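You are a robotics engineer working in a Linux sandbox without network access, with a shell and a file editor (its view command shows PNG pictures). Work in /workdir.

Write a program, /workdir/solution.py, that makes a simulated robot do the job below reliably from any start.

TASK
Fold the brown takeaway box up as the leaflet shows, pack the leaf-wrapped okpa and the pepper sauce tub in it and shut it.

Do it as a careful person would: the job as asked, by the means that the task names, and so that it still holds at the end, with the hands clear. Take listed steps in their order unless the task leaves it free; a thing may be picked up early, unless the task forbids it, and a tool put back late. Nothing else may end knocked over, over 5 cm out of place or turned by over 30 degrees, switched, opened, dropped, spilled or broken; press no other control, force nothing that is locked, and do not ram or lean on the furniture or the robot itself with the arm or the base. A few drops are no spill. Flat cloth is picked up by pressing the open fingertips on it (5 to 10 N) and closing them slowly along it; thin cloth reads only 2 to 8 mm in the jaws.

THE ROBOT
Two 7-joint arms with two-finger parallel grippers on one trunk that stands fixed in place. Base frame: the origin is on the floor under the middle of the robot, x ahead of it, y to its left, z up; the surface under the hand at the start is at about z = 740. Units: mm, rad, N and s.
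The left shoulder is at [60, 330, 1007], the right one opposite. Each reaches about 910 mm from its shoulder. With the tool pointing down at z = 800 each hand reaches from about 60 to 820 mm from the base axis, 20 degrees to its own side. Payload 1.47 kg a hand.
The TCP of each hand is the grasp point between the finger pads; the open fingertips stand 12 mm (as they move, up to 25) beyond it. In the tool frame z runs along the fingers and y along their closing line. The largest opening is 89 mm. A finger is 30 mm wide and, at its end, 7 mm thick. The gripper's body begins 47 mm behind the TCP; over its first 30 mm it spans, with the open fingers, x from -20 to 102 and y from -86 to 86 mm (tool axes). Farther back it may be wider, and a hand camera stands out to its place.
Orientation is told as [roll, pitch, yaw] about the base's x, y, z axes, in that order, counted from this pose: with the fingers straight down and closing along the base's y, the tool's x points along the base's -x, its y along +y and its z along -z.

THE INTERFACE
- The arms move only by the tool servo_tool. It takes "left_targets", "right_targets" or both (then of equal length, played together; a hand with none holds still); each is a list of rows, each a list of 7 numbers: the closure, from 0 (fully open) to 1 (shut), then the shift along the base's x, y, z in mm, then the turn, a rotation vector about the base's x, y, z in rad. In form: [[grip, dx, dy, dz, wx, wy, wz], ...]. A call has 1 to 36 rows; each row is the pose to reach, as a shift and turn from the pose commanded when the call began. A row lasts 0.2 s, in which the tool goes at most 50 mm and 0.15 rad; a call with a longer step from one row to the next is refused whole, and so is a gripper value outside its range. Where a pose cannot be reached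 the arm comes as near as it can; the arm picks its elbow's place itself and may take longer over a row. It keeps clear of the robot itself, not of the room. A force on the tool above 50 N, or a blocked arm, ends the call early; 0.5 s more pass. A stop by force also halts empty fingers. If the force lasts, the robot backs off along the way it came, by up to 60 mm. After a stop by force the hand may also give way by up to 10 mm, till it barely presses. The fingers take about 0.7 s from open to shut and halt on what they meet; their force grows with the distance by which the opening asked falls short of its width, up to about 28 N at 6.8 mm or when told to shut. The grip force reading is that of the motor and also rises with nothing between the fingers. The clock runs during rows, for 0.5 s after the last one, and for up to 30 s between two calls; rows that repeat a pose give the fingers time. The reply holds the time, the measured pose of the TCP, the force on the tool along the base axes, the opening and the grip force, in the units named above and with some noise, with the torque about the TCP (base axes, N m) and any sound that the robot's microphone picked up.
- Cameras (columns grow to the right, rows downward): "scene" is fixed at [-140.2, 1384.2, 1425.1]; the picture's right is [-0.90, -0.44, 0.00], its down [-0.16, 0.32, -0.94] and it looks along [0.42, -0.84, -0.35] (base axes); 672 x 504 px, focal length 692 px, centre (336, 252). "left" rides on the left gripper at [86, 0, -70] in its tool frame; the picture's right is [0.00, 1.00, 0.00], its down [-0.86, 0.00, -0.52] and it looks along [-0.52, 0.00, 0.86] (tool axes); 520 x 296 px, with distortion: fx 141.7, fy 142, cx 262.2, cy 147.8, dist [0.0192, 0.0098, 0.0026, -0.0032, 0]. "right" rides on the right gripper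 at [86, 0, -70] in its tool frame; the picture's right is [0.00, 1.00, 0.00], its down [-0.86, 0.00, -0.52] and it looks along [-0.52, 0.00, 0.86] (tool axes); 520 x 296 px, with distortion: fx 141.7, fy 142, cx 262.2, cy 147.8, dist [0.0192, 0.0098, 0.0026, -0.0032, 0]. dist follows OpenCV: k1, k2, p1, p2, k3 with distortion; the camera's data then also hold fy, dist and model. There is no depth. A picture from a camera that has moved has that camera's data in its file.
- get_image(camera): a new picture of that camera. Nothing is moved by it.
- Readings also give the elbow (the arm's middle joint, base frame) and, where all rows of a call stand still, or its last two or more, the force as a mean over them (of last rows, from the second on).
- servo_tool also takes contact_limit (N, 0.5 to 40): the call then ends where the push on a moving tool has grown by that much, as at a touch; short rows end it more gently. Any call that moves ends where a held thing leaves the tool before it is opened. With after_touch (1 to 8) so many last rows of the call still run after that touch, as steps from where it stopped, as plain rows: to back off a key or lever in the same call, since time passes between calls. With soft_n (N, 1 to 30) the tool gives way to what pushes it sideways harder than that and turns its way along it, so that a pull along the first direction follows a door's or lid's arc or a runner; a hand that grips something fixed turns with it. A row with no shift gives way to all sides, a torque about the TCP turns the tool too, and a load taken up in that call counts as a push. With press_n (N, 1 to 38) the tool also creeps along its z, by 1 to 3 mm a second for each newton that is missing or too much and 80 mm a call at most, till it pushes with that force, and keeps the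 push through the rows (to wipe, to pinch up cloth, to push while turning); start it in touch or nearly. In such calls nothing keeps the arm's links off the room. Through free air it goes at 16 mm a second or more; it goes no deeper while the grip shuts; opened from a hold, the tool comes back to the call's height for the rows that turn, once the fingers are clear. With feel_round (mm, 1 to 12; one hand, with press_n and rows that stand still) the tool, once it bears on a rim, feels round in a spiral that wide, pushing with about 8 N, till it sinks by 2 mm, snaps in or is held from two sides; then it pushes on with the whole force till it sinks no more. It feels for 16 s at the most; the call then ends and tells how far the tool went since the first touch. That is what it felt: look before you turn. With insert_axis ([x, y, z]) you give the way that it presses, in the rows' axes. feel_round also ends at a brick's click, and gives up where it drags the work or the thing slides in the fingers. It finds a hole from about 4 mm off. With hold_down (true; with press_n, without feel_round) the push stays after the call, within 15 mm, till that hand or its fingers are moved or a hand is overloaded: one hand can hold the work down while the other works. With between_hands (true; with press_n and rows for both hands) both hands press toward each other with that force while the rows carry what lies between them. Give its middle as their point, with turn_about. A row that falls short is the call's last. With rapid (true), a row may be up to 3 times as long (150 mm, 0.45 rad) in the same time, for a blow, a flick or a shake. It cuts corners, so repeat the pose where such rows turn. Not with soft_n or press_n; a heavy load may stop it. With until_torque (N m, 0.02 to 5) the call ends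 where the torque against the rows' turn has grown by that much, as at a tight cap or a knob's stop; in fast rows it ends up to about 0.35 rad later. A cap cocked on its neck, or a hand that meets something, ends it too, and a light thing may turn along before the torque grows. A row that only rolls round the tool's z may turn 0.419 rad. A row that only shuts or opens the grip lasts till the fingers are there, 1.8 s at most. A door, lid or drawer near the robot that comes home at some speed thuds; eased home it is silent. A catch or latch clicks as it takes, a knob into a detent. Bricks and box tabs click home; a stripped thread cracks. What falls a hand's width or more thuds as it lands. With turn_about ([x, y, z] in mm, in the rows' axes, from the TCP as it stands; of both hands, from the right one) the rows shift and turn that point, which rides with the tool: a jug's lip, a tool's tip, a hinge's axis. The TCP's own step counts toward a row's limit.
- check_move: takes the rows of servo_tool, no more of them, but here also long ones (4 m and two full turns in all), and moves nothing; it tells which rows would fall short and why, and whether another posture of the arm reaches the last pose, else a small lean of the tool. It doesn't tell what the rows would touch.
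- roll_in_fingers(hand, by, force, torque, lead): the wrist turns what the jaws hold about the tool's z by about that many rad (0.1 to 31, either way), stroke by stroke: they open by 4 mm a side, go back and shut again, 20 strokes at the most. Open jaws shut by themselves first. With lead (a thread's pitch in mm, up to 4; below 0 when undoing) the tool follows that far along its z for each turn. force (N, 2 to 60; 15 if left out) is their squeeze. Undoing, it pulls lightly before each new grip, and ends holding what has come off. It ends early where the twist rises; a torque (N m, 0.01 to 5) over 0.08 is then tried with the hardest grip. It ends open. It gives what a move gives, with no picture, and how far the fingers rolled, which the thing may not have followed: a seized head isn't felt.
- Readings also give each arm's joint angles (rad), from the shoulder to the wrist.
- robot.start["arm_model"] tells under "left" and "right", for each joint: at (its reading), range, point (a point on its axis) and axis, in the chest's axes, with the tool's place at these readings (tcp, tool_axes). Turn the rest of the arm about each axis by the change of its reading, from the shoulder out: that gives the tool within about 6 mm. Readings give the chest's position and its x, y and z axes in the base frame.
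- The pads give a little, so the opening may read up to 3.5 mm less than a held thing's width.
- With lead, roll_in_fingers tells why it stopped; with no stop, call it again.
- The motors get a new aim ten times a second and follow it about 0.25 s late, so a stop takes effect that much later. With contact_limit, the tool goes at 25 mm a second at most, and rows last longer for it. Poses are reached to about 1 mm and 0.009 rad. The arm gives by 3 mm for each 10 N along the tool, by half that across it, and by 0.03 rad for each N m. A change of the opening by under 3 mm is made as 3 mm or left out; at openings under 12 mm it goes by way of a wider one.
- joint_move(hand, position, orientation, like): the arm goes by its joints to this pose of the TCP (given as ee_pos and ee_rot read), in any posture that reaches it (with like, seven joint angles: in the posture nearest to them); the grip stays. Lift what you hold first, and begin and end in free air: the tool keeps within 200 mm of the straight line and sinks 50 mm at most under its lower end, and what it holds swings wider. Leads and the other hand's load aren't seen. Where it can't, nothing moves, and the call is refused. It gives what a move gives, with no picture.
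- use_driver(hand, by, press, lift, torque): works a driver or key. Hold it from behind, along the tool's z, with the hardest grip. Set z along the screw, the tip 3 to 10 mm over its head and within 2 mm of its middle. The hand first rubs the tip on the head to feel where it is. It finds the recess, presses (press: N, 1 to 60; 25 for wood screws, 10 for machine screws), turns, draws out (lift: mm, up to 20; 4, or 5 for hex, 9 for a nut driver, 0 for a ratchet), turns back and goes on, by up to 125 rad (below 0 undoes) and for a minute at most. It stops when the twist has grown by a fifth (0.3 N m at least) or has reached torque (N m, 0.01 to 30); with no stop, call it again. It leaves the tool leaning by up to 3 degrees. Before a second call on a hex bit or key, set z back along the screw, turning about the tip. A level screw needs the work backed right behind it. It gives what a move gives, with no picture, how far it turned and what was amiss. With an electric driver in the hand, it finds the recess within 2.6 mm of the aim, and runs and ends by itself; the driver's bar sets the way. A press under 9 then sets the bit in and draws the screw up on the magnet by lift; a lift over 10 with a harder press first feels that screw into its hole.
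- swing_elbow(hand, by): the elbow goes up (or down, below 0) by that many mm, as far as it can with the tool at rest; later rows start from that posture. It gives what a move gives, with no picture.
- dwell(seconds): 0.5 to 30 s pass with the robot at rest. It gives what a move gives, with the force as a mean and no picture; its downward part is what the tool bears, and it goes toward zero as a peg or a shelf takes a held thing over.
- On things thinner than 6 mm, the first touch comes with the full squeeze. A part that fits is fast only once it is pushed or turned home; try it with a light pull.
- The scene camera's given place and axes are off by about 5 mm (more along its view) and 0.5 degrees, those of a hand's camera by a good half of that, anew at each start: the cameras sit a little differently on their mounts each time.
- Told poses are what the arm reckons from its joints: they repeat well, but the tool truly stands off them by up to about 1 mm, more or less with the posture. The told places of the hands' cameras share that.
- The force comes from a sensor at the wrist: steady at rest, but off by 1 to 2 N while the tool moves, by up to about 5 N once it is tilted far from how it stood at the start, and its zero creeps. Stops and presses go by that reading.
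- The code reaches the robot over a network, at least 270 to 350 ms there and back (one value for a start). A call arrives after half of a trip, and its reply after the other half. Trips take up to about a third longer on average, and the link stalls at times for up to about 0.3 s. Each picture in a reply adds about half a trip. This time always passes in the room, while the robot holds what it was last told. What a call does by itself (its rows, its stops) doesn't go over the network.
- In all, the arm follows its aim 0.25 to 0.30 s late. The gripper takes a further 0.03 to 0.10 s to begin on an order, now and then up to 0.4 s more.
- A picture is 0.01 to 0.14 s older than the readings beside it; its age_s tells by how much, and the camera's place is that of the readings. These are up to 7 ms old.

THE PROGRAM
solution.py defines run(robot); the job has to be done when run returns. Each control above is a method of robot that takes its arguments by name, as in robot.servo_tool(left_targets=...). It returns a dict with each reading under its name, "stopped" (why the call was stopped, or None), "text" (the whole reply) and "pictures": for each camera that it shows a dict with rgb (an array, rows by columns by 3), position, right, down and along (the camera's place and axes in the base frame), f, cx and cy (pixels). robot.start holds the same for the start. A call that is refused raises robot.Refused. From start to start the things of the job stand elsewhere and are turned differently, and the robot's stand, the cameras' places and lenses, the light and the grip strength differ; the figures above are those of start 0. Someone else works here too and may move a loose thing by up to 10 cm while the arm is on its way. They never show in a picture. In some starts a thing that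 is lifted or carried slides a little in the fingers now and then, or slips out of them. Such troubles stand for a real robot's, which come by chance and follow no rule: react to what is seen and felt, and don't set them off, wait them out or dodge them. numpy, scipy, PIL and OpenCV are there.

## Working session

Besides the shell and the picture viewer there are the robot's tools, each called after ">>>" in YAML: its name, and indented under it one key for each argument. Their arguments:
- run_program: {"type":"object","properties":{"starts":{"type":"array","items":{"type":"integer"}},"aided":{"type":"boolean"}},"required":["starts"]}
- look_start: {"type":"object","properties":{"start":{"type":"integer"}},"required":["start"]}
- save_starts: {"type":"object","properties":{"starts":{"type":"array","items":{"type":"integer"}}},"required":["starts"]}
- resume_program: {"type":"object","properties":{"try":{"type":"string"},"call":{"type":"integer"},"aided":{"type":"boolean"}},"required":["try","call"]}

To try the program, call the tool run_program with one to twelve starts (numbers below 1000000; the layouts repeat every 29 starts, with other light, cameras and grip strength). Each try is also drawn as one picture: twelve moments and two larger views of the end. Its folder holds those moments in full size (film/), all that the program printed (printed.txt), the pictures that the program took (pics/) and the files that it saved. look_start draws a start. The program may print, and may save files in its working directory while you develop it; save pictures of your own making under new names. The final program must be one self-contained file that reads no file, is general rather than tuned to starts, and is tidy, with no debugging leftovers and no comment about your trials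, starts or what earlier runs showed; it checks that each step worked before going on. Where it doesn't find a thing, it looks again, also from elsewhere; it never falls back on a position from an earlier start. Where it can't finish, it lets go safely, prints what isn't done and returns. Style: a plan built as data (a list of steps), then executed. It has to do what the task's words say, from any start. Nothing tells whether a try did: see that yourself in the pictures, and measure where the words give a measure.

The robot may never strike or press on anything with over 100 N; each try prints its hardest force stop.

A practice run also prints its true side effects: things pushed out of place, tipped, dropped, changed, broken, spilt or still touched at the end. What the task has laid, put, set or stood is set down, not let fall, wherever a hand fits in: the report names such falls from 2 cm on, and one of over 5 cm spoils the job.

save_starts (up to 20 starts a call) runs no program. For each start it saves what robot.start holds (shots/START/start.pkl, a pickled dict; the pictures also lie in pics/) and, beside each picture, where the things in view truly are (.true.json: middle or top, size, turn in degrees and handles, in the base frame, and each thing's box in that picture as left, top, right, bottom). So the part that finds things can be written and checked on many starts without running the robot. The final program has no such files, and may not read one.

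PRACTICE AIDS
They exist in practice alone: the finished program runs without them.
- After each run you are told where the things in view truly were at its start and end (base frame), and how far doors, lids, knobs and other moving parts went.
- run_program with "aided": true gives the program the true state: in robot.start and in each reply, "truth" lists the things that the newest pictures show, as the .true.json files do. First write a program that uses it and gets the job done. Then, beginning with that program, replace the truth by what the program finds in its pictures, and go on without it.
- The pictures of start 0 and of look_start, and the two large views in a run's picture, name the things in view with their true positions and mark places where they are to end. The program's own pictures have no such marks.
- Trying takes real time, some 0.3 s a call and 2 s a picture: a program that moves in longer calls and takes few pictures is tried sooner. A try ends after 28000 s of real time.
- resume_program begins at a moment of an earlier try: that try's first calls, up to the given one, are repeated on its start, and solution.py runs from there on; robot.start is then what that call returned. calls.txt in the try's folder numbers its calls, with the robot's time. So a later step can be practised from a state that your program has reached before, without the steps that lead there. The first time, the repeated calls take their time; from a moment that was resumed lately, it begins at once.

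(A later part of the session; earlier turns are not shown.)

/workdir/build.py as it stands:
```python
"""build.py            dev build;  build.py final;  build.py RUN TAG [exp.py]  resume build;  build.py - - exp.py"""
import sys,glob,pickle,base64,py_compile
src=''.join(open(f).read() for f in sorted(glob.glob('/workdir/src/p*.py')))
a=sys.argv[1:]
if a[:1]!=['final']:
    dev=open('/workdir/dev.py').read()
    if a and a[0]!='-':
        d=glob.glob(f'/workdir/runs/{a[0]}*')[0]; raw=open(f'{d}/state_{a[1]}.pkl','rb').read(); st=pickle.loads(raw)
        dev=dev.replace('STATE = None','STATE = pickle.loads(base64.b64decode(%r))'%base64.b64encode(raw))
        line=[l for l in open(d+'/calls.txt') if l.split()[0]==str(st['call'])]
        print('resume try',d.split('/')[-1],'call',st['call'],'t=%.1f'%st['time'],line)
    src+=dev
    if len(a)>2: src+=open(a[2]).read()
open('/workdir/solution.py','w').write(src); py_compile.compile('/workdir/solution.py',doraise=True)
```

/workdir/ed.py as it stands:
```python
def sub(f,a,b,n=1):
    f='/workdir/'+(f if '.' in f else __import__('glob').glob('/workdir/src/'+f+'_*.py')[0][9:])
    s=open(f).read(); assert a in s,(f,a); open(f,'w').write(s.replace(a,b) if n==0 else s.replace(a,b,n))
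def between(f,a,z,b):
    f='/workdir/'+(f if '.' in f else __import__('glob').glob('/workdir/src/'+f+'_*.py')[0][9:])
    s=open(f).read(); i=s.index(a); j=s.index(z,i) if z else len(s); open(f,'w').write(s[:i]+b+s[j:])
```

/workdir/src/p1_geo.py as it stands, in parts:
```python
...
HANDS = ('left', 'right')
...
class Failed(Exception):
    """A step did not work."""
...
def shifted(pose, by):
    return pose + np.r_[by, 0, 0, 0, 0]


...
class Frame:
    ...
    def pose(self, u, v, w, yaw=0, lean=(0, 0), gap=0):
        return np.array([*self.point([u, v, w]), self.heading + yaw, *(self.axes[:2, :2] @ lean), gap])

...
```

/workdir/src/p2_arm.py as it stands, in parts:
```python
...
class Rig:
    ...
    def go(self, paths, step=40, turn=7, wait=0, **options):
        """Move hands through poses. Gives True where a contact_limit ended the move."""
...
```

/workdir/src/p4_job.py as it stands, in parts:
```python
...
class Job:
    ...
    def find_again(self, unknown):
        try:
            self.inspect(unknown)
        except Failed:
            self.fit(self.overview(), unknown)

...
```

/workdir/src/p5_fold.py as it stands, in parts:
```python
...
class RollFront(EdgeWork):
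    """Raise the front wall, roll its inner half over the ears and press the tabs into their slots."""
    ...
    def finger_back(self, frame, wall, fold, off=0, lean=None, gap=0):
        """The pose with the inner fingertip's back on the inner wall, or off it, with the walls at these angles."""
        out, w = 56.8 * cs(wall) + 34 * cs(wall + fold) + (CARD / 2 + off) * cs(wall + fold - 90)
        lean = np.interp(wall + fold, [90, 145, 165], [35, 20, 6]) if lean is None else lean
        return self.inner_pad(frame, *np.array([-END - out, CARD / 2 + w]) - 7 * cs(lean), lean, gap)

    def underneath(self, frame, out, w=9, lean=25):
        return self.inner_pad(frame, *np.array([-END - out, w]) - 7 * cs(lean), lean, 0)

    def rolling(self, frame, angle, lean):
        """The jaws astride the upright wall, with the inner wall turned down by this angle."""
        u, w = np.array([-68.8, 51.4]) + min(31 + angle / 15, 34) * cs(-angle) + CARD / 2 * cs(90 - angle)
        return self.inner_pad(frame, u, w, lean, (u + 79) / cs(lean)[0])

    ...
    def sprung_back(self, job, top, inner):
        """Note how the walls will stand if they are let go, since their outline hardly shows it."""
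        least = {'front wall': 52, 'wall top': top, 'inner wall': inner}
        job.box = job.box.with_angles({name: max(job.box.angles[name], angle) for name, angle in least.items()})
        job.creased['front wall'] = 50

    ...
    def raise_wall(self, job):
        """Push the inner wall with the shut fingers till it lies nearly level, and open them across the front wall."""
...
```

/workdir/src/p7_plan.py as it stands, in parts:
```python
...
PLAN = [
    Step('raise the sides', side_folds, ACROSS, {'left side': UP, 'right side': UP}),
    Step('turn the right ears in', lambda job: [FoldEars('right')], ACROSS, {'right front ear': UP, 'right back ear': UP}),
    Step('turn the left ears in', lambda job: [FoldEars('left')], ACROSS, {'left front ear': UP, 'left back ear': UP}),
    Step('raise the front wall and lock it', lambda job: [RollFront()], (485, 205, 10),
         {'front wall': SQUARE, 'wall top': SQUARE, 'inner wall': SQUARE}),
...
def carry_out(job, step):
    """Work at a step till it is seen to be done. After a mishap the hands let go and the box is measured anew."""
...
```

```bash
cd /workdir && ./P 084_start170 374 440 170 | head -24
```

```text
374 s r:-273,113,22.8 g50 G5.8 ROOM-5
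375 s r:-274,113,138.6 g50 G6.7 F1,-0,-3 OK=-262,118,120,y20,t60
376 s r:29,-2,137.8 g50 G6.7 F0,-0,-2 OK=28,10,119,y90,t60
   fit r err 1.0,-1.1,0.3 share 0.85 doubt 1.0 
378 s r:28,-2,138.0 g50 G6.4 F0,-0,-2
379 s r:31,-1,138.1 g50 G6.4 F0,-0,-2 OK=30,12,119,y90,t60
380 s r:31,-2,73.4 g50 G6.5 F0,-0,-2 OK=30,12,55,y92,t58 TOUCH
381 s r:31,-1,15.5 g50 G6.7 F1,-0,-2 OK=30,22,19,y91,t1 TOUCH
382 s r:31,-2,16.2 g61
383 s r:31,-1,125.8 g61
384 J r:16,-1,161.3 g61
385 s r:16,-1,170.0 g89
   fit r err 1.9,-0.8,0.1 share 0.98 doubt 1.2 
   food okpa [415.1 135.1 176.1] ([416.0, 135.0, 759.0], 175.0, 1)
== end call 386 t=925
```

```bash
cd /workdir && grep -n -E '^== step 3|FAILED' runs/072_start156/log.txt runs/071_start123/log.txt | cut -c1-220; ls runs/072_start156/*.pkl runs/071_start123/*.pkl | xargs -n1 basename | tr '\n' ' '
```

```text
runs/072_start156/log.txt:159:== step 3 raise the front wall and lock it call 158 t=386 {'LBE': 90, 'LFE': 87, 'LS': 86, 'RBE': 88, 'RFE': 89, 'RS': 86}
runs/072_start156/log.txt:201:   FAILED the inner wall does not turn down
runs/072_start156/log.txt:210:== step 3 raise the front wall and lock it call 206 t=490 {'FW': 51, 'IW': 71, 'LBE': 89, 'LFE': 87, 'LS': 86, 'RBE': 88, 'RFE': 89, 'RS': 86}
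runs/072_start156/log.txt:243:   FAILED the tabs do not click home
runs/072_start156/log.txt:252:== step 3 raise the front wall and lock it call 245 t=599 {'FW': 52, 'IW': 80, 'LBE': 89, 'LFE': 87, 'LS': 86, 'RBE': 88, 'RFE': 88, 'RS': 86, 'WT': 15}
runs/071_start123/log.txt:175:== step 3 raise the front wall and lock it call 172 t=431 {'LBE': 87, 'LFE': 87, 'LS': 86, 'RBE': 87, 'RFE': 89, 'RS': 84}
runs/071_start123/log.txt:228:   FAILED the tabs do not click home
runs/071_start123/log.txt:236:== step 3 raise the front wall and lock it call 230 t=571 {'FW': 52, 'IW': 73, 'LBE': 87, 'LFE': 87, 'LS': 86, 'RBE': 87, 'RFE': 87, 'RS': 84, 'WT': 38}
state_0.pkl state_0r.pkl state_1.pkl state_10.pkl state_11.pkl state_2.pkl state_3.pkl state_3r.pkl state_4.pkl state_5.pkl state_6.pkl state_7.pkl state_8.pkl state_9.pkl state_end.pkl state_0.pkl state_0r.pkl state_1.pkl state_10.pkl state_11.pkl state_2.pkl state_3.pkl state_3r.pkl state_3rr.pkl state_4.pkl state_5.pkl state_6.pkl state_7.pkl state_8.pkl state_9.pkl state_end.pkl 
```

```bash
cd /workdir && ./P 072_start156 180 290 130 | head -125
```

```text
180 s r:-166,1,2.7 g44
181 s r:-165,0,2.7 g44 F1,0,2
182 P r:-158,2,9.1 g46 G6.2 F-10,-1,0 IW=2 WT=2 box=488,245,20,t0
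183 P r:-155,0,16.7 g47 G10.3 F-18,-3,4 IW=10 WT=10 box=494,247,19,t0
184 P r:-150,0,22.6 g47 G9.9 F-17,-1,6 IW=18 WT=14
185 P r:-145,0,28.2 g47 G9.7 F-15,0,10 IW=30
186 s r:-125,0,47.3 g36 F-5,6,10 IW=70 WT=7
187 s r:-161,-7,98.8 g44 IW=34 WT=0
   fit r err 1.2,0.5,0.1 share 0.99 doubt 0.8 
189 s r:-201,0,6.3 g0
190 s r:-102,0,72.6 g0 F-2,-1,2 FW=54 IW=55 WT=8
191 s r:-50,1,68.6 g0 F-2,-1,2 FW=90 IW=61 LFE=90 WT=10
192 s r:-73,0,68.3 g51 F1,0,3 FW=86 IW=67
193 s r:-73,1,62.9 g51 F1,-0,3
194 s r:-57,1,47.8 g45 F-1,-1,4 FW=90 IW=83 WT=12
195 s r:-58,1,43.0 g43 F-3,-1,6 IW=94
196 s r:-58,1,36.4 g39 F-2,0,5 ARMS12 IW=107 RFE=91 WT=10
197 s r:-61,1,28.8 g34 IW=125 WT=8 LEFT
198 s r:-64,1,30.0 g28 F-2,-2,4 IW=129 TOUCH
   FAILED the inner wall does not turn down
199 s r:-63,1,29.1 g42 F1,0,2 ARMS11 FW=88 IW=123 RFE=89
200 s r:-67,1,128.0 g42 FW=52 IW=71 LFE=87 WT=0
201 s l:42,3,113.3 g0 box=491,248,19,t0
202 J r:-175,-382,290.4 g42
203 s r:-175,-381,290.0 g0
204 J l:-12,-1,157.6 g0
205 s l:-11,-2,170.1 g89
   fit l err -0.9,0.4,0.1 share 1.0 doubt 0.5  FW 30/51 WT 45/0 IW 45/71
== step 3 raise the front wall and lock it call 206 t=490
   chose [490. 248.  19.] RollFront{'hand': 'right', 'yaw': -90} room 15 0.0s
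207 J r:-168,-0,101.0 g0
208 s r:-166,-0,101.9 g44
209 J l:39,1,122.2 g89
210 s l:34,0,111.0 g0
   fit rl err 0.5,0.1,0.2 share 0.88 doubt 0.7 
213 s l:35,0,5.0 g0
214 P l:35,-0,2.8 g0 F-8,7,30
215 P l:36,1,2.7 g0 F-4,4,31
   fit r err 0.5,-1.2,-0.0 share 0.93 doubt 1.0 
217 s r:-134,-1,81.9 g0
218 s r:-50,-1,68.7 g0 FW=70 IW=92 WT=3
219 s r:-75,-1,66.3 g50 FW=43 IW=83
220 s r:-75,-1,61.6 g50 F-0,1,2 FW=41 IW=98
221 s r:-57,-1,48.6 g46 F-1,0,5 FW=77 IW=105 WT=6
222 s r:-57,-1,42.5 g44 F-1,-0,5 FW=80 IW=109 box=493,247,19,t0
223 s r:-56,-1,38.3 g42 F3,1,6 IW=113 LFE=89
224 s r:-55,-1,33.4 g38 F7,2,5 ARMS10 FW=82 IW=119 LS=89 RS=89
225 s r:-52,-1,30.7 g32 F13,4,6 ARMS10 IW=122
226 s r:-50,-1,29.6 g23 F20,5,7 ARMS8 FW=84 IW=124 box=491,245,19,t0
227 s r:-49,-1,28.9 g22 F22,-0,2 ARMS6 box=489,244,19,t0
228 s r:-48,-3,42.0 g16 F17,-3,9 IW=126
229 P r:-46,-3,39.5 g9 F2,-0,2 FW=88 IW=131 WT=8 LEFT
230 P r:-48,-2,37.2 g7 F15,-10,35 IW=136
231 P r:-49,-0,33.3 g0 F15,-8,35 FW=90 WT=21
232 P r:-43,-1,33.5 g10 F24,-2,36 box=487,244,18,t0
233 P r:-49,-1,32.8 g0 F14,-8,35 WT=23
234 P r:-43,0,33.4 g10 F23,-2,35 IW=133
235 P r:-50,1,32.8 g0 F14,-7,35 WT=25
236 P r:-43,0,33.4 g10 F23,-3,36 IW=130 WT=27
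237 s r:-45,2,33.9 g13 F26,-1,28 IW=132 WT=31 box=472,238,16,t0
238 s r:-67,4,80.5 g20 FW=52 IW=80 LFE=87 LS=86 RS=86 WT=15 box=469,239,15,t0
   FAILED the tabs do not click home
239 s r:-66,4,130.0 g20
240 s l:70,7,117.0 g0 box=471,242,15,t0
241 J r:-126,-391,289.7 g20
242 s r:-127,-394,289.0 g0
243 J l:7,-3,157.2 g0
244 s l:7,-3,170.7 g89
   fit l err 16.5,-0.5,0.2 share 0.55 doubt 8.7  WT 27/15 IW 77/80
   fit l err -0.9,0.1,-0.1 share 0.99 doubt 0.6  FW 17/52 WT 29/15 IW 84/80
== step 3 raise the front wall and lock it call 245 t=599
   chose [470. 242.  15.] RollFront{'hand': 'right', 'yaw': -90} room 15 0.0s
246 J r:-167,1,100.8 g0
247 s r:-167,0,102.5 g44
248 J l:38,-0,122.3 g89
249 s l:34,1,110.6 g0
   fit rl err 0.2,0.2,-0.0 share 0.68 doubt 0.5 
   fit rl err -0.2,0.3,-0.0 share 0.93 doubt 0.6 
252 s l:35,0,5.5 g0
253 P l:35,1,2.9 g0 F-7,7,30
254 P l:35,2,2.8 g0 F-4,3,31
   fit r err -0.1,-1.3,-0.2 share 0.8 doubt 0.9 
256 s r:-104,-1,85.4 g0
257 s r:-78,-1,62.1 g0 FW=55 IW=89
258 s r:-103,-2,60.1 g50 FW=52 IW=91
259 s r:-102,-1,54.9 g50
260 s r:-59,-1,46.2 g44 F-2,1,2 FW=85 IW=86 LFE=89
261 s r:-59,-2,39.9 g43 IW=95 WT=17
262 s r:-60,-1,34.1 g39 F-1,1,2 IW=106 WT=19
263 s r:-61,-2,27.9 g36 F1,-0,2 FW=88 IW=114 LEFT
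264 s r:-65,-1,24.3 g26 F-1,-1,4 FW=90 IW=124 WT=23
265 s r:-67,-1,22.3 g21 F2,-1,6 WT=31
266 s r:-70,-1,21.8 g16 F3,-5,1 WT=43
267 s r:-72,1,33.4 g14 F2,-6,1 IW=122 LS=88 RS=88 WT=48 box=473,242,15,t0
268 P r:-73,4,24.6 g11 F-9,-14,36 IW=108 WT=69
269 P r:-73,3,23.4 g10 F-6,-12,36 IW=101 WT=79
270 P r:-71,3,21.8 g15 F-8,-10,36 IW=94 WT=86 heard: click, click
271 D l:36,2,2.8 g0 F-1,3,30 r:-71,4,21.9 g15 F-6,-8,34
272 s r:-74,5,25.7 g18 F1,4,10
273 s r:-73,0,87.0 g21
274 s l:47,3,115.7 g0
275 J r:-122,-396,289.1 g21
276 s r:-123,-395,290.7 g0
277 J l:-17,-3,157.5 g0
278 s l:-16,-4,170.5 g89
   fit l err -1.4,-0.0,0.5 share 0.94 doubt 0.5 
== step 4 raise the back wall call 279 t=684
   chose [450. 150.  50.] TipTray{'hand': 'left', 'side': 'left', 'yaw': 0} room 15 0.4s
   chose via [461. 196.  32.] Pinch{'hand': 'left', 'side': 'left', 'yaw': 180} room 15 0.0s
280 J l:-2,96,138.5 g89
281 s l:-2,96,128.3 g44
   fit l err -1.3,0.5,0.2 share 0.99 doubt 0.6 
283 s l:-2,92,17.7 g44
284 s l:-1,93,18.0 g3
285 s l:0,92,19.3 g3 box=449,148,50,t1
286 s l:-0,92,18.8 g24
287 s l:-0,93,130.6 g24
   fit l err -1.4,1.5,-0.5 share 0.99 doubt 0.5 
289 J l:-25,98,120.0 g24
290 s l:-25,98,121.2 g44
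   fit l err -0.8,0.0,-0.3 share 1.0 doubt 0.4 
```

```bash
cd /workdir && cat > e.py <<'E'
def experiment(job):
    real=RollFront.roll; n=[0]
    def roll(self, job, unloaded):
        n[0]+=1
        if n[0]==1:
            for turn in ((0, 20), (15, 14), (30, 8), (45, 5)):
                job.rig.go({self.hand: self.rolling(job.box.frame, *turn)}, step=4, wait=2, contact_limit=20)
            raise Failed('injected')
        real(self, job, unloaded)
    RollFront.roll=roll
    print(carry_out(job, PLAN[3]))
E
python3 build.py 072_start156 3 e.py
```

```text
resume try 072_start156 call 158 t=385.8 ['158 386.1 s get_image\n']
```

>>> resume_program:
  try: "072_start156"
  call: 158
  aided: true

```text
start 156: the program ran to its end; ended at 777 s after 178 calls; force stops 0; side effects: none; picture: runs/085_start156/film.png
truly, at the start (base frame, mm): brown takeaway box middle [401.0, 245.0, 741.0], turned -94.0 degrees; leaf-wrapped okpa middle [271.0, -48.0, 765.0], turned 116.0 degrees; brown takeaway box inside top [402.0, 245.0, 743.0], turned -94.0 degrees; pepper sauce tub middle [352.0, -15.0, 764.0], turned 113.0 degrees; box leaflet middle [590.0, -181.0, 873.0], turned -91.0 degrees; brown takeaway box left side middle [408.0, 362.0, 741.0], turned to 0.0 degrees (shut 90.0, open 0.0); brown takeaway box left front ear middle [306.0, 368.0, 741.0], turned to -0.0 degrees (shut 90.0, open 0.0); brown takeaway box left back ear middle [509.0, 355.0, 741.0], turned to 0.0 degrees (shut 90.0, open 0.0); brown takeaway box front wall middle [299.0, 252.0, 741.0], turned to -0.0 degrees (shut 90.0, open 0.0); brown takeaway box back wall middle [502.0, 239.0, 741.0], turned to -0.0 degrees (shut 90.0, open 0.0); brown takeaway box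 wall top middle [271.0, 253.0, 741.0], turned to -0.0 degrees (shut 90.0, open 0.0); brown takeaway box right back ear middle [494.0, 122.0, 741.0], turned to 0.0 degrees (shut 90.0, open 0.0); brown takeaway box inner wall middle [243.0, 255.0, 741.0], turned to -0.0 degrees (shut 90.0, open 0.0); brown takeaway box right lid wing middle [595.0, 126.0, 741.0], turned to 0.0 degrees (shut 90.0, open 0.0); brown takeaway box left lid wing middle [608.0, 338.0, 741.0], turned to 0.0 degrees (shut 90.0, open 0.0); brown takeaway box right side middle [393.0, 129.0, 741.0], turned to 0.0 degrees (shut 90.0, open 0.0)
truly, at the end (base frame, mm): brown takeaway box middle [495.0, 250.0, 741.0], turned -71.0 degrees; leaf-wrapped okpa middle [271.0, -48.0, 765.0], turned 116.0 degrees; brown takeaway box inside top [497.0, 250.0, 743.0], turned -71.0 degrees; pepper sauce tub middle [352.0, -15.0, 764.0], turned 113.0 degrees; brown takeaway box inner wall middle [404.0, 218.0, 806.0], turned to 73.6 degrees (shut 90.0, open 0.0); brown takeaway box wall top middle [391.0, 214.0, 784.0], turned to 0.9 degrees (shut 90.0, open 0.0); brown takeaway box right front ear middle [446.0, 165.0, 769.0], turned to 89.1 degrees (shut 90.0, open 0.0); brown takeaway box left front ear middle [404.0, 286.0, 769.0], turned to 87.4 degrees (shut 90.0, open 0.0); brown takeaway box front wall middle [408.0, 220.0, 761.0], turned to 52.0 degrees (shut 90.0, open 0.0); brown takeaway box right side middle [525.0, 162.0, 767.0], turned to 85.9 degrees (shut 90.0, open 0.0); brown takeaway box left side middle [465.0, 338.0, 767.0], turned to 85.7 degrees (shut 90.0, open 0.0); brown takeaway box left back ear middle [544.0, 335.0, 768.0], turned to 89.2 degrees (shut 90.0, open 0.0); brown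 takeaway box right back ear middle [587.0, 212.0, 768.0], turned to 87.8 degrees (shut 90.0, open 0.0); brown takeaway box back wall middle [591.0, 283.0, 742.0], turned to 0.0 degrees (shut 90.0, open 0.0); box leaflet middle [590.0, -181.0, 873.0], turned -91.0 degrees; brown takeaway box lid middle [683.0, 314.0, 742.0], turned to -0.0 degrees (shut 90.0, open 0.0)
truly, parts that move: brown takeaway box left side turns from 90 (shut) to 0 (open) degrees: 0 at the start, 0 to 143.8 on the way, 85.7 at the end; brown takeaway box left front ear turns from 90 (shut) to 0 (open) degrees: -0 at the start, -21.4 to 147.8 on the way, 87.4 at the end; brown takeaway box left back ear turns from 90 (shut) to 0 (open) degrees: 0 at the start, -21.3 to 152 on the way, 89.2 at the end; brown takeaway box front wall turns from 90 (shut) to 0 (open) degrees: -0 at the start, -0.2 to 91 on the way, 52 at the end; brown takeaway box back wall turns from 90 (shut) to 0 (open) degrees: -0 at the start, -0 to 0.4 on the way, 0 at the end; brown takeaway box wall top turns from 90 (shut) to 0 (open) degrees: -0 at the start, -0 to 14.2 on the way, 0.9 at the end; brown takeaway box right back ear turns from 90 (shut) to 0 (open) degrees: 0 at the start, -21.9 to 150 on the way, 87.8 at the end; brown takeaway box inner wall turns from 90 (shut) to 0 (open) degrees: -0 at the start, -0 to 129.7 on the way, 73.6 at the end
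While trying to raise the front wall and lock it: injected
While trying to raise the front wall and lock it: the inner wall does not turn down
While trying to raise the front wall and lock it: the inner wall does not turn down
While trying to raise the front wall and lock it: the inner wall does not turn down
While trying to raise the front wall and lock it: the inner wall does not turn down
While trying to raise the front wall and lock it: the inner wall does not turn down
False
t=777 {'FW': 52, 'IW': 74, 'LBE': 89, 'LFE': 87, 'LS': 86, 'RBE': 88, 'RFE': 89, 'RS': 86}
```

```bash
cd /workdir && ./P 085_start156 186 440 130 | head -90
```

```text
186 s r:-160,-9,97.9 g44 IW=36 WT=0
   fit r err 1.0,-0.2,-0.4 share 0.99 doubt 0.8 
188 s r:-202,2,5.5 g0
189 s r:-102,1,71.9 g0 F-2,-0,1 FW=50 IW=60 WT=8
190 s r:-50,1,68.9 g0 F0,0,2 FW=90 IW=62 LFE=90
191 s r:-74,1,67.6 g50 F1,1,3 FW=86 IW=67
192 s r:-74,1,62.7 g50 F1,0,3 WT=10
193 s r:-58,1,47.4 g44 F-1,-1,4 FW=91 IW=85 WT=12
194 s r:-57,1,42.2 g44 F-1,-0,5 IW=96
195 s r:-59,1,35.2 g39 F-2,-0,4 IW=110 WT=10
196 s r:-61,1,29.1 g34 FW=89 IW=123 LEFT
   FAILED injected
197 s r:-64,1,129.7 g36 FW=52 IW=65 LFE=87 WT=0
198 s l:43,3,114.0 g0 box=490,248,20,t0
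199 J r:-181,-379,289.8 g36
200 s r:-181,-379,289.7 g0
201 J l:-12,-0,157.8 g0
202 s l:-12,-0,169.9 g89
   fit l err -1.3,0.9,-0.4 share 0.98 doubt 0.5  FW 46/51 WT 22/0 IW 50/65
== step 3 raise the front wall and lock it call 203 t=486
   chose [488. 248.  20.] RollFront{'hand': 'right', 'yaw': -90} room 15 0.0s
204 J r:-168,2,100.8 g0
205 s r:-167,2,101.8 g44
206 J l:39,1,122.1 g89
207 s l:33,-0,110.9 g0
   fit rl err -0.3,1.5,-0.4 share 0.96 doubt 0.4 
210 s l:35,1,5.6 g0
211 P l:35,1,2.9 g0 F-7,7,30
212 P l:35,1,3.0 g0 F-4,3,29
   fit r err 0.5,0.3,0.3 share 0.96 doubt 1.1 
214 s r:-128,0,84.4 g0
215 s r:-50,1,68.5 g0 FW=78 IW=85 WT=3
216 s r:-75,1,66.2 g50 FW=52 IW=71
217 s r:-76,2,62.5 g50 F-1,0,3 FW=48 IW=90
218 s r:-57,2,49.8 g48 G4.0 F-1,1,6 FW=77 IW=86
219 s r:-58,2,45.0 g45 F-0,-0,5 FW=73 IW=102 WT=6 LEFT
220 s r:-58,2,40.5 g45 F-1,0,5 IW=107
221 s r:-59,1,35.6 g42 F1,1,6
222 s r:-57,1,31.5 g38 F5,2,8 ARMS11 IW=109
223 s r:-55,1,31.4 g32 F11,3,11 ARMS11
   FAILED the inner wall does not turn down
224 s r:-64,-0,22.3 g50 F1,-0,4 FW=62 LS=88 RFE=87 RS=88
225 s r:-68,-0,118.6 g46 FW=52 IW=65 LS=86 RS=86 WT=0
226 s l:48,5,115.8 g0
227 J r:-175,-382,290.7 g46
228 s r:-175,-382,290.3 g0
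229 J l:-16,1,157.5 g0
230 s l:-15,1,170.0 g89
   fit l err -1.3,1.2,0.4 share 0.98 doubt 0.6  FW 45/51 WT 21/0 IW 52/65
== step 3 raise the front wall and lock it call 231 t=547
   chose [489. 249.  19.] RollFront{'hand': 'right', 'yaw': -90} room 15 0.0s
232 J r:-168,-0,100.6 g0
233 s r:-167,0,102.3 g44
234 J l:38,2,122.0 g89
235 s l:34,2,110.5 g0
   fit rl err 0.1,1.5,0.4 share 0.95 doubt 0.4 
238 s l:35,2,5.8 g0
239 P l:36,1,2.9 g0 F-9,7,31
240 P l:35,1,2.9 g0 F-4,3,29 box=492,248,19,t0
   fit r err 0.3,-1.3,0.3 share 0.94 doubt 0.9 
242 s r:-128,-2,84.7 g0
243 s r:-51,-1,68.4 g0 FW=77 IW=86 WT=4
244 s r:-75,-1,66.6 g50 FW=49 IW=77 WT=2
245 s r:-75,-1,62.3 g50 F-0,1,3 FW=45 IW=94 WT=4
246 s r:-57,-0,49.6 g46 F-1,-1,6 FW=82 IW=97 LFE=89 RFE=89 WT=6
247 s r:-57,-1,42.9 g44 G2.8 F-1,1,5 FW=74 IW=94
248 s r:-58,-1,37.4 g44 F-1,0,5 IW=107
249 s r:-56,-1,33.8 g38 F3,0,8 ARMS12 IW=109
250 s r:-54,-1,33.2 g31 F11,3,10 RS=88
   FAILED the inner wall does not turn down
251 s r:-62,-2,25.5 g49 F1,-1,4 FW=64 LFE=87 LS=88 RFE=87
252 s r:-67,-2,118.9 g45 FW=52 IW=65 LS=86 RS=86 WT=0
253 s l:49,3,115.5 g0
254 J r:-174,-382,291.4 g45
255 s r:-176,-383,289.5 g0
256 J l:-14,-3,157.8 g0
257 s l:-14,-3,169.8 g89
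   fit l err -0.5,0.4,0.3 share 0.97 doubt 0.6  FW 47/51 WT 15/0 IW 56/65
== step 3 raise the front wall and lock it call 258 t=607
   chose [490. 249.  19.] RollFront{'hand': 'right', 'yaw': -90} room 15 0.0s
259 J r:-167,-1,100.7 g0
260 s r:-167,-0,102.8 g44
261 J l:39,1,122.3 g89
262 s l:35,0,110.7 g0
   fit rl err 0.4,1.1,0.3 share 0.87 doubt 0.4 
265 s l:36,1,5.0 g0
266 P l:36,1,2.7 g0 F-7,7,30
267 P l:36,1,2.8 g0 F-4,4,31
   fit r err 0.1,0.5,0.1 share 0.96 doubt 0.9 
269 s r:-129,1,84.4 g0
```

```bash
cd /workdir && python3 - <<'E'
from ed import *
between('p5','    def raise_wall(self, job):','    def roll(self, job, unloaded):','''    def raise_wall(self, job):
        """Push the inner wall with the shut fingers till it lies nearly level, and open them across the front wall.

        A front wall that lies flat rises with it. One that has been creased stays as it stands.
        """
        rig, frame, angles = job.rig, job.box.frame, job.box.angles
        wall, fold = angles['front wall'], angles['wall top'] + angles['inner wall']
        if wall < 25:
            path = [self.underneath(frame, 120, 70), self.underneath(frame, 120), self.underneath(frame, 100, 9, 28),
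                    self.underneath(frame, 85, 13, 35)]
            first, last = (-5, 66), (90, 75)
        else:
            path = [shifted(self.finger_back(frame, wall, fold, 25), rise * Z) for rise in (30, 0)]
            first, last = (wall, fold), (wall, 165 - wall)
        rig.go({self.hand: path[:2]}, wait=2)
        rig.go({self.hand: path[2:] + [self.finger_back(frame, *stage) for stage in np.linspace(first, last, 10)]},
               step=4, wait=1)
        rig.go({self.hand: [self.finger_back(frame, *last, 0, 5, gap) for gap in range(0, 51, 10)]}, wait=4)
        rig.go({self.hand: self.finger_back(frame, *last, 0, 14, 50)}, step=4, wait=1)
        if wall >= 25:
            rig.go({self.hand: self.finger_back(frame, *last, 0, 22, 42)}, step=4, wait=2)
        self.sprung_back(job, 0, 45)

''')
E
cat > e.py <<'E'
def experiment(job):
    job.sprung=RollFront().sprung_back(job,0,45)
    for h in HANDS: job.rig.aims[h]=job.rig.pose(h)
    job.find_again(PLAN[3].angles)
    print(carry_out(job, PLAN[3]))
E
python3 build.py 085_start156 3r e.py; ls runs/085_start156/*.pkl
```

```text
resume try 085_start156 call 203 t=486.5 ['203 486.9 s get_image\n']
runs/085_start156/state_3.pkl
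runs/085_start156/state_3r.pkl
runs/085_start156/state_3rr.pkl
runs/085_start156/state_3rrr.pkl
runs/085_start156/state_3rrrr.pkl
runs/085_start156/state_3rrrrr.pkl
runs/085_start156/state_end.pkl
```

>>> resume_program:
  try: "085_start156"
  call: 203
  aided: true

```text
start 156: the program ran to its end; ended at 577 s after 37 calls; force stops 0; side effects: none; picture: runs/086_start156/film.png
truly, at the start (base frame, mm): brown takeaway box middle [401.0, 245.0, 741.0], turned -94.0 degrees; leaf-wrapped okpa middle [271.0, -48.0, 765.0], turned 116.0 degrees; brown takeaway box inside top [402.0, 245.0, 743.0], turned -94.0 degrees; pepper sauce tub middle [352.0, -15.0, 764.0], turned 113.0 degrees; box leaflet middle [590.0, -181.0, 873.0], turned -91.0 degrees; brown takeaway box left side middle [408.0, 362.0, 741.0], turned to 0.0 degrees (shut 90.0, open 0.0); brown takeaway box left front ear middle [306.0, 368.0, 741.0], turned to -0.0 degrees (shut 90.0, open 0.0); brown takeaway box left back ear middle [509.0, 355.0, 741.0], turned to 0.0 degrees (shut 90.0, open 0.0); brown takeaway box front wall middle [299.0, 252.0, 741.0], turned to -0.0 degrees (shut 90.0, open 0.0); brown takeaway box back wall middle [502.0, 239.0, 741.0], turned to -0.0 degrees (shut 90.0, open 0.0); brown takeaway box wall top middle [271.0, 253.0, 741.0], turned to -0.0 degrees (shut 90.0, open 0.0); brown takeaway box right back ear middle [494.0, 122.0, 741.0], turned to 0.0 degrees (shut 90.0, open 0.0); brown takeaway box inner wall middle [243.0, 255.0, 741.0], turned to -0.0 degrees (shut 90.0, open 0.0); brown takeaway box right lid wing middle [595.0, 126.0, 741.0], turned to 0.0 degrees (shut 90.0, open 0.0); brown takeaway box left lid wing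 middle [608.0, 338.0, 741.0], turned to 0.0 degrees (shut 90.0, open 0.0); brown takeaway box right side middle [393.0, 129.0, 741.0], turned to 0.0 degrees (shut 90.0, open 0.0)
truly, at the end (base frame, mm): brown takeaway box middle [491.0, 249.0, 741.0], turned -71.0 degrees; leaf-wrapped okpa middle [271.0, -48.0, 765.0], turned 116.0 degrees; brown takeaway box inside top [493.0, 250.0, 743.0], turned -71.0 degrees; pepper sauce tub middle [352.0, -15.0, 764.0], turned 113.0 degrees; brown takeaway box wall top middle [422.0, 225.0, 792.0], turned to 86.5 degrees (shut 90.0, open 0.0); brown takeaway box inner wall middle [425.0, 227.0, 767.0], turned to 92.6 degrees (shut 90.0, open 0.0); brown takeaway box front wall middle [418.0, 224.0, 767.0], turned to 89.4 degrees (shut 90.0, open 0.0); brown takeaway box right side middle [521.0, 162.0, 767.0], turned to 89.2 degrees (shut 90.0, open 0.0); brown takeaway box left side middle [461.0, 336.0, 767.0], turned to 89.2 degrees (shut 90.0, open 0.0); brown takeaway box left back ear middle [540.0, 334.0, 767.0], turned to 89.3 degrees (shut 90.0, open 0.0); brown takeaway box right back ear middle [582.0, 213.0, 767.0], turned to 87.8 degrees (shut 90.0, open 0.0); brown takeaway box back wall middle [587.0, 283.0, 742.0], turned to 0.0 degrees (shut 90.0, open 0.0); box leaflet middle [590.0, -181.0, 873.0], turned -91.0 degrees; brown takeaway box lid middle [678.0, 314.0, 742.0], turned to -0.0 degrees (shut 90.0, open 0.0); brown takeaway box right lid wing middle [716.0, 215.0, 742.0], turned to 0.2 degrees (shut 90.0, open 0.0); brown takeaway box left lid wing middle [647.0, 415.0, 742.0], turned to 0.1 degrees (shut 90.0, open 0.0)
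truly, parts that move: brown takeaway box left side turns from 90 (shut) to 0 (open) degrees: 0 at the start, 0 to 89.2 on the way, 89.2 at the end; brown takeaway box left front ear turns from 90 (shut) to 0 (open) degrees: -0 at the start, -0 to 90.4 on the way, 89.6 at the end; brown takeaway box left back ear turns from 90 (shut) to 0 (open) degrees: 0 at the start, 0 to 89.5 on the way, 89.3 at the end; brown takeaway box front wall turns from 90 (shut) to 0 (open) degrees: -0 at the start, -0.2 to 90.6 on the way, 89.4 at the end; brown takeaway box back wall turns from 90 (shut) to 0 (open) degrees: -0 at the start, -0 to 0.4 on the way, 0 at the end; brown takeaway box wall top turns from 90 (shut) to 0 (open) degrees: -0 at the start, -0 to 88 on the way, 86.5 at the end; brown takeaway box right back ear turns from 90 (shut) to 0 (open) degrees: 0 at the start, 0 to 88 on the way, 87.8 at the end; brown takeaway box inner wall turns from 90 (shut) to 0 (open) degrees: -0 at the start, -0 to 132.1 on the way, 92.6 at the end
True
t=577 {'FW': 89, 'IW': 93, 'LBE': 89, 'LFE': 90, 'LS': 89, 'RBE': 88, 'RFE': 90, 'RS': 89, 'WT': 86}
```

```bash
cd /workdir && ./P 086_start156 186 440 130 | head -70
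```

```text
204 J l:-16,1,170.0 g89 FW=51 IW=65 LBE=89 LFE=87 LS=86 RBE=88 RFE=89 RS=86 box=490,248,20,t0
   fit l err -1.0,0.8,-0.4 share 0.98 doubt 0.6  FW 46/51 WT 20/0 IW 51/65
== step 3 raise the front wall and lock it call 205 t=488
   chose [489. 248.  20.] RollFront{'hand': 'right', 'yaw': -90} room 15 0.0s
206 J r:-167,2,101.4 g0
207 s r:-167,2,101.4 g44 OK=-307,-203,24,y96,t1 TUB=-219,-199,23,y93,t0
208 J l:39,1,122.2 g89
209 s l:34,1,110.4 g0
   fit rl err -0.2,1.4,-0.5 share 0.96 doubt 0.4 
212 s l:35,2,5.4 g0
213 P l:36,1,2.9 g0 F-8,9,31
214 P l:36,2,2.9 g0 F-3,2,30
   fit r err -0.2,0.5,0.4 share 0.97 doubt 1.0 
216 s r:-130,-0,84.0 g0
217 s r:-90,0,56.0 g0 F-0,1,3 FW=54 IW=104 WT=5
218 s r:-114,1,54.3 g50 F0,-0,3 IW=102
219 s r:-114,1,49.1 g50 F-0,-0,3 IW=105
220 s r:-109,1,46.8 g42 F-1,-0,3 FW=56
221 s r:-60,1,46.0 g43 F-0,-1,2 FW=87 IW=97 LFE=89
222 s r:-60,1,40.1 g42 F-0,1,2 IW=105
223 s r:-61,0,34.4 g39 F2,-1,2 IW=116 WT=8
224 s r:-63,1,28.4 g34 F1,-0,3 FW=89 IW=126 LEFT
225 s r:-64,1,24.8 g29 F2,1,2 IW=132 LEFT
226 s r:-67,1,23.2 g22 F3,-1,7 LS=88 RS=88 WT=22
227 s r:-71,1,22.2 g16 F4,-5,2 IW=127 WT=38
228 s r:-71,2,32.4 g14 F2,-6,1 IW=124 WT=46
229 P r:-73,5,25.0 g11 F-8,-13,35 IW=111 WT=66
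230 P r:-73,5,24.5 g10 F-8,-12,36 WT=69
231 P r:-70,4,21.6 g16 F-9,-11,37 IW=94 WT=87 heard: click, click
232 D l:36,1,2.8 g0 F-0,2,28 r:-70,5,21.3 g16 F-8,-9,36 IW=92
233 s r:-73,7,25.5 g18 F2,0,12
234 s r:-73,4,86.7 g18
235 s l:47,4,115.9 g0
236 J r:-174,-382,289.0 g18
237 s r:-176,-383,290.4 g0
238 J l:-17,-0,158.1 g0
239 s l:-17,0,169.1 g89
   fit l err -0.8,0.7,0.2 share 0.96 doubt 0.5 
== end call 240 t=577
```

```bash
cd /workdir && python3 build.py && ./M 2>&1 | cut -c1-200
```

```text
0 worst [16. 56.] J 35 ELB 2s
1 worst [16. 99.] J 37 ELB -1:-384 2s
2 worst [16. 71.] J 35 ELB 2s
3 worst [16. 74.] J 35 ELB -1:-411 2s
4 worst [16. 99.] J 36 ELB -1:-525 2s
5 worst [16. 69.] J 35 ELB -1:-498 2s
6 worst [16. 15.] J 37 ELB 5s
7 worst [16. 50.] J 37 ELB 7s
8 worst [16. 99.] J 35 ELB -1:-476 2s
9 worst [16. 26.] J 35 ELB 2s
10 worst [16. 80.] J 35 ELB -1:-461 2s
11 worst [16. 17.] J 36 ELB 2s
12 worst [16. 94.] J 36 ELB 2s
13 worst [16. 99.] J 35 ELB -1:-381 2s
14 worst [16. 32.] J 36 ELB 2s
15 worst [16. 71.] J 35 ELB 2s
16 worst [16. 99.] J 37 ELB -1:-441 2s
17 worst [16. 99.] J 35 ELB -1:-541 2s
18 worst [16. 99.] J 35 ELB -1:-497 2s
19 worst [16. 61.] J 35 ELB 2s
20 worst [16. 24.] J 38 ELB 2s
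21 worst [16. 99.] J 35 ELB -1:-435 2s
22 worst [16. 81.] J 35 ELB -1:-428 2s
23 worst [16. 41.] J 33 ELB 1s
24 worst [16. 68.] J 36 ELB 0:-375 2s
25 worst [16. 35.] J 37 ELB -1:-388 2s
26 worst [16. 57.] J 35 ELB 2s
27 worst [16. 71.] J 36 ELB -1:-483 2s
28 worst [16. 99.] J 35 ELB -1:-466 2s
```

>>> run_program:
  starts: [200,201,202,203,204,205,206,207,208,209,210,211]
  aided: true

```text
start 200: the program ran to its end; ended at 1060 s after 436 calls; force stops 0; side effects: none; picture: runs/087_start200/film.png
truly, at the start (base frame, mm): brown takeaway box middle [415.0, 168.0, 741.0], turned -101.0 degrees; leaf-wrapped okpa middle [429.0, -120.0, 765.0], turned -103.0 degrees; brown takeaway box inside top [416.0, 167.0, 743.0], turned -101.0 degrees; pepper sauce tub middle [345.0, -96.0, 764.0], turned -106.0 degrees; serving board middle [388.0, -108.0, 744.0], turned -106.0 degrees; brown takeaway box left side middle [436.0, 282.0, 741.0], turned to 0.0 degrees (shut 90.0, open 0.0); brown takeaway box right back ear middle [493.0, 34.0, 741.0], turned to 0.0 degrees (shut 90.0, open 0.0); brown takeaway box left front ear middle [336.0, 301.0, 741.0], turned to -0.0 degrees (shut 90.0, open 0.0); brown takeaway box front wall middle [315.0, 186.0, 741.0], turned to -0.0 degrees (shut 90.0, open 0.0); brown takeaway box right side middle [393.0, 53.0, 741.0], turned to 0.0 degrees (shut 90.0, open 0.0); brown takeaway box wall top middle [287.0, 192.0, 741.0], turned to -0.0 degrees (shut 90.0, open 0.0); box leaflet middle [728.0, -217.0, 873.0], turned -89.0 degrees; brown takeaway box left back ear middle [536.0, 263.0, 741.0], turned to 0.0 degrees (shut 90.0, open 0.0); brown takeaway box inner wall middle [259.0, 197.0, 741.0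], turned to -0.0 degrees (shut 90.0, open 0.0); brown takeaway box back wall middle [515.0, 149.0, 741.0], turned to -0.0 degrees (shut 90.0, open 0.0); brown takeaway box right lid wing middle [593.0, 26.0, 741.0], turned to 0.0 degrees (shut 90.0, open 0.0)
truly, at the end (base frame, mm): brown takeaway box middle [440.0, 102.0, 741.0], turned -6.0 degrees; serving board middle [388.0, -108.0, 744.0], turned -106.0 degrees; brown takeaway box wall top middle [432.0, 29.0, 792.0], turned to 82.4 degrees (shut 90.0, open 0.0); brown takeaway box front wall middle [432.0, 26.0, 767.0], turned to 89.5 degrees (shut 90.0, open 0.0); brown takeaway box lid flap middle [433.0, 37.0, 773.0], turned to 87.8 degrees (shut 90.0, open 0.0); brown takeaway box inner wall middle [432.0, 33.0, 768.0], turned to 96.7 degrees (shut 90.0, open 0.0); box leaflet middle [728.0, -217.0, 873.0], turned -89.0 degrees; brown takeaway box lid middle [441.0, 109.0, 792.0], turned to 91.8 degrees (shut 90.0, open 0.0); brown takeaway box right side middle [531.0, 92.0, 767.0], turned to 89.4 degrees (shut 90.0, open 0.0); brown takeaway box back wall middle [448.0, 179.0, 767.0], turned to 87.4 degrees (shut 90.0, open 0.0); brown takeaway box left lid wing middle [356.0, 115.0, 773.0], turned to 95.9 degrees (shut 90.0, open 0.0); brown takeaway box left side middle [349.0, 112.0, 767.0], turned to 89.4 degrees (shut 90.0, open 0.0)
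truly, parts that move: brown takeaway box left side turns from 90 (shut) to 0 (open) degrees: 0 at the start, 0 to 144.2 on the way, 89.4 at the end; brown takeaway box right back ear turns from 90 (shut) to 0 (open) degrees: 0 at the start, -17.4 to 148.2 on the way, 89.4 at the end; brown takeaway box left front ear turns from 90 (shut) to 0 (open) degrees: -0 at the start, -22.4 to 150.9 on the way, 89.6 at the end; brown takeaway box front wall turns from 90 (shut) to 0 (open) degrees: -0 at the start, -0.2 to 90.6 on the way, 89.5 at the end; brown takeaway box right side turns from 90 (shut) to 0 (open) degrees: 0 at the start, 0 to 142.4 on the way, 89.4 at the end; brown takeaway box wall top turns from 90 (shut) to 0 (open) degrees: -0 at the start, -0 to 87.7 on the way, 82.4 at the end; brown takeaway box left back ear turns from 90 (shut) to 0 (open) degrees: 0 at the start, -22.3 to 149 on the way, 89.4 at the end; brown takeaway box inner wall turns from 90 (shut) to 0 (open) degrees: -0 at the start, -0 to 126.8 on the way, 96.7 at the end
While trying to pack the sauce tub: the sauce tub has moved
t=1060 {'BW': 87, 'FW': 90, 'IW': 97, 'LBE': 89, 'LFE': 90, 'LLW': 96, 'LS': 89, 'L': 92, 'LF': 88, 'RBE': 89, 'RFE': 90, 'RLW': 94, 'RS': 89, 'WT': 82}

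start 201: the program ran to its end; ended at 1014 s after 418 calls; force stops 0; side effects: none; picture: runs/087_start201/film.png
truly, at the start (base frame, mm): brown takeaway box middle [439.0, 40.0, 741.0], turned -78.0 degrees; leaf-wrapped okpa middle [380.0, -212.0, 765.0], turned 30.0 degrees; brown takeaway box inside top [441.0, 40.0, 743.0], turned -78.0 degrees; pepper sauce tub middle [420.0, -290.0, 764.0], turned 27.0 degrees; box leaflet middle [697.0, -338.0, 873.0], turned -72.0 degrees; brown takeaway box left side middle [415.0, 154.0, 741.0], turned to 0.0 degrees (shut 90.0, open 0.0); brown takeaway box left back ear middle [514.0, 175.0, 741.0], turned to 0.0 degrees (shut 90.0, open 0.0); brown takeaway box back wall middle [539.0, 61.0, 741.0], turned to -0.0 degrees (shut 90.0, open 0.0); brown takeaway box left front ear middle [314.0, 132.0, 741.0], turned to -0.0 degrees (shut 90.0, open 0.0); serving board middle [399.0, -250.0, 744.0], turned 27.0 degrees; brown takeaway box front wall middle [340.0, 18.0, 741.0], turned to -0.0 degrees (shut 90.0, open 0.0); brown takeaway box wall top middle [312.0, 12.0, 741.0], turned to -0.0 degrees (shut 90.0, open 0.0); brown takeaway box left lid wing middle [614.0, 186.0, 741.0], turned to 0.0 degrees (shut 90.0, open 0.0); brown takeaway box lid middle [633.0, 81.0, 741.0], turned to 0.0 degrees (shut 90.0, open 0.0); brown takeaway box inner wall middle [285.0, 6.0, 741.0], turned to -0.0 degrees (shut 90.0, open 0.0); brown takeaway box right side middle [464.0, -74.0, 741.0], turned to 0.0 degrees (shut 90.0, open 0.0)
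truly, at the end (base frame, mm): brown takeaway box middle [438.0, 101.0, 741.0], turned -7.0 degrees; serving board middle [399.0, -250.0, 744.0], turned 27.0 degrees; brown takeaway box wall top middle [429.0, 28.0, 792.0], turned to 85.3 degrees (shut 90.0, open 0.0); brown takeaway box front wall middle [429.0, 25.0, 767.0], turned to 89.4 degrees (shut 90.0, open 0.0); brown takeaway box inner wall middle [430.0, 32.0, 767.0], turned to 93.8 degrees (shut 90.0, open 0.0); box leaflet middle [697.0, -338.0, 873.0], turned -72.0 degrees; brown takeaway box lid middle [439.0, 108.0, 788.0], turned to 95.0 degrees (shut 90.0, open 0.0); brown takeaway box right side middle [529.0, 90.0, 767.0], turned to 89.7 degrees (shut 90.0, open 0.0); brown takeaway box back wall middle [447.0, 178.0, 767.0], turned to 87.7 degrees (shut 90.0, open 0.0); brown takeaway box left back ear middle [383.0, 181.0, 767.0], turned to 89.5 degrees (shut 90.0, open 0.0); brown takeaway box left lid wing middle [354.0, 116.0, 769.0], turned to 95.4 degrees (shut 90.0, open 0.0); brown takeaway box left side middle [347.0, 112.0, 767.0], turned to 89.7 degrees (shut 90.0, open 0.0)
truly, parts that move: brown takeaway box left side turns from 90 (shut) to 0 (open) degrees: 0 at the start, 0 to 144.9 on the way, 89.7 at the end; brown takeaway box left back ear turns from 90 (shut) to 0 (open) degrees: 0 at the start, -24.3 to 149.7 on the way, 89.5 at the end; brown takeaway box back wall turns from 90 (shut) to 0 (open) degrees: -0 at the start, -0.4 to 90.5 on the way, 87.7 at the end; brown takeaway box left front ear turns from 90 (shut) to 0 (open) degrees: -0 at the start, -24.3 to 151.8 on the way, 89.6 at the end; brown takeaway box front wall turns from 90 (shut) to 0 (open) degrees: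 -0 at the start, -0.2 to 90.5 on the way, 89.4 at the end; brown takeaway box wall top turns from 90 (shut) to 0 (open) degrees: -0 at the start, -0 to 87.2 on the way, 85.3 at the end; brown takeaway box left lid wing turns from 90 (shut) to 0 (open) degrees: 0 at the start, 0 to 160.8 on the way, 95.4 at the end; brown takeaway box lid turns from 90 (shut) to 0 (open) degrees: 0 at the start, -0.3 to 95 on the way, 95 at the end
t=1013 {'BW': 88, 'FW': 89, 'IW': 94, 'LBE': 90, 'LFE': 90, 'LLW': 95, 'LS': 90, 'L': 95, 'LF': 85, 'RBE': 90, 'RFE': 90, 'RLW': 95, 'RS': 90, 'WT': 85}

start 202: the program ran to its end; ended at 1010 s after 408 calls; force stops 0; side effects: none; picture: runs/087_start202/film.png
truly, at the start (base frame, mm): brown takeaway box middle [430.0, 87.0, 741.0], turned -92.0 degrees; leaf-wrapped okpa middle [346.0, -211.0, 765.0], turned 19.0 degrees; brown takeaway box inside top [432.0, 87.0, 743.0], turned -92.0 degrees; pepper sauce tub middle [370.0, -295.0, 764.0], turned 16.0 degrees; serving board middle [357.0, -251.0, 744.0], turned 16.0 degrees; box leaflet middle [639.0, -376.0, 873.0], turned -75.0 degrees; brown takeaway box back wall middle [532.0, 83.0, 741.0], turned to -0.0 degrees (shut 90.0, open 0.0); brown takeaway box left side middle [435.0, 203.0, 741.0], turned to 0.0 degrees (shut 90.0, open 0.0); brown takeaway box front wall middle [329.0, 91.0, 741.0], turned to -0.0 degrees (shut 90.0, open 0.0); brown takeaway box left back ear middle [536.0, 199.0, 741.0], turned to 0.0 degrees (shut 90.0, open 0.0); brown takeaway box right side middle [426.0, -30.0, 741.0], turned to 0.0 degrees (shut 90.0, open 0.0); brown takeaway box wall top middle [300.0, 92.0, 741.0], turned to -0.0 degrees (shut 90.0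, open 0.0); brown takeaway box right back ear middle [527.0, -34.0, 741.0], turned to 0.0 degrees (shut 90.0, open 0.0); brown takeaway box left front ear middle [333.0, 207.0, 741.0], turned to -0.0 degrees (shut 90.0, open 0.0); brown takeaway box lid middle [628.0, 79.0, 741.0], turned to 0.0 degrees (shut 90.0, open 0.0); brown takeaway box right front ear middle [323.0, -25.0, 741.0], turned to -0.0 degrees (shut 90.0, open 0.0)
truly, at the end (base frame, mm): brown takeaway box middle [437.0, 100.0, 741.0], turned -5.0 degrees; brown takeaway box wall top middle [430.0, 27.0, 792.0], turned to 83.2 degrees (shut 90.0, open 0.0); serving board middle [357.0, -251.0, 744.0], turned 16.0 degrees; brown takeaway box front wall middle [430.0, 23.0, 767.0], turned to 89.5 degrees (shut 90.0, open 0.0); brown takeaway box inner wall middle [430.0, 30.0, 768.0], turned to 96.0 degrees (shut 90.0, open 0.0); box leaflet middle [639.0, -376.0, 873.0], turned -75.0 degrees; brown takeaway box lid middle [438.0, 107.0, 789.0], turned to 94.1 degrees (shut 90.0, open 0.0); brown takeaway box right side middle [528.0, 91.0, 767.0], turned to 89.6 degrees (shut 90.0, open 0.0); brown takeaway box back wall middle [444.0, 177.0, 767.0], turned to 87.6 degrees (shut 90.0, open 0.0); brown takeaway box left lid wing middle [353.0, 112.0, 770.0], turned to 96.1 degrees (shut 90.0, open 0.0); brown takeaway box left back ear middle [381.0, 179.0, 767.0], turned to 89.4 degrees (shut 90.0, open 0.0); brown takeaway box left side middle [346.0, 108.0, 767.0], turned to 89.6 degrees (shut 90.0, open 0.0)
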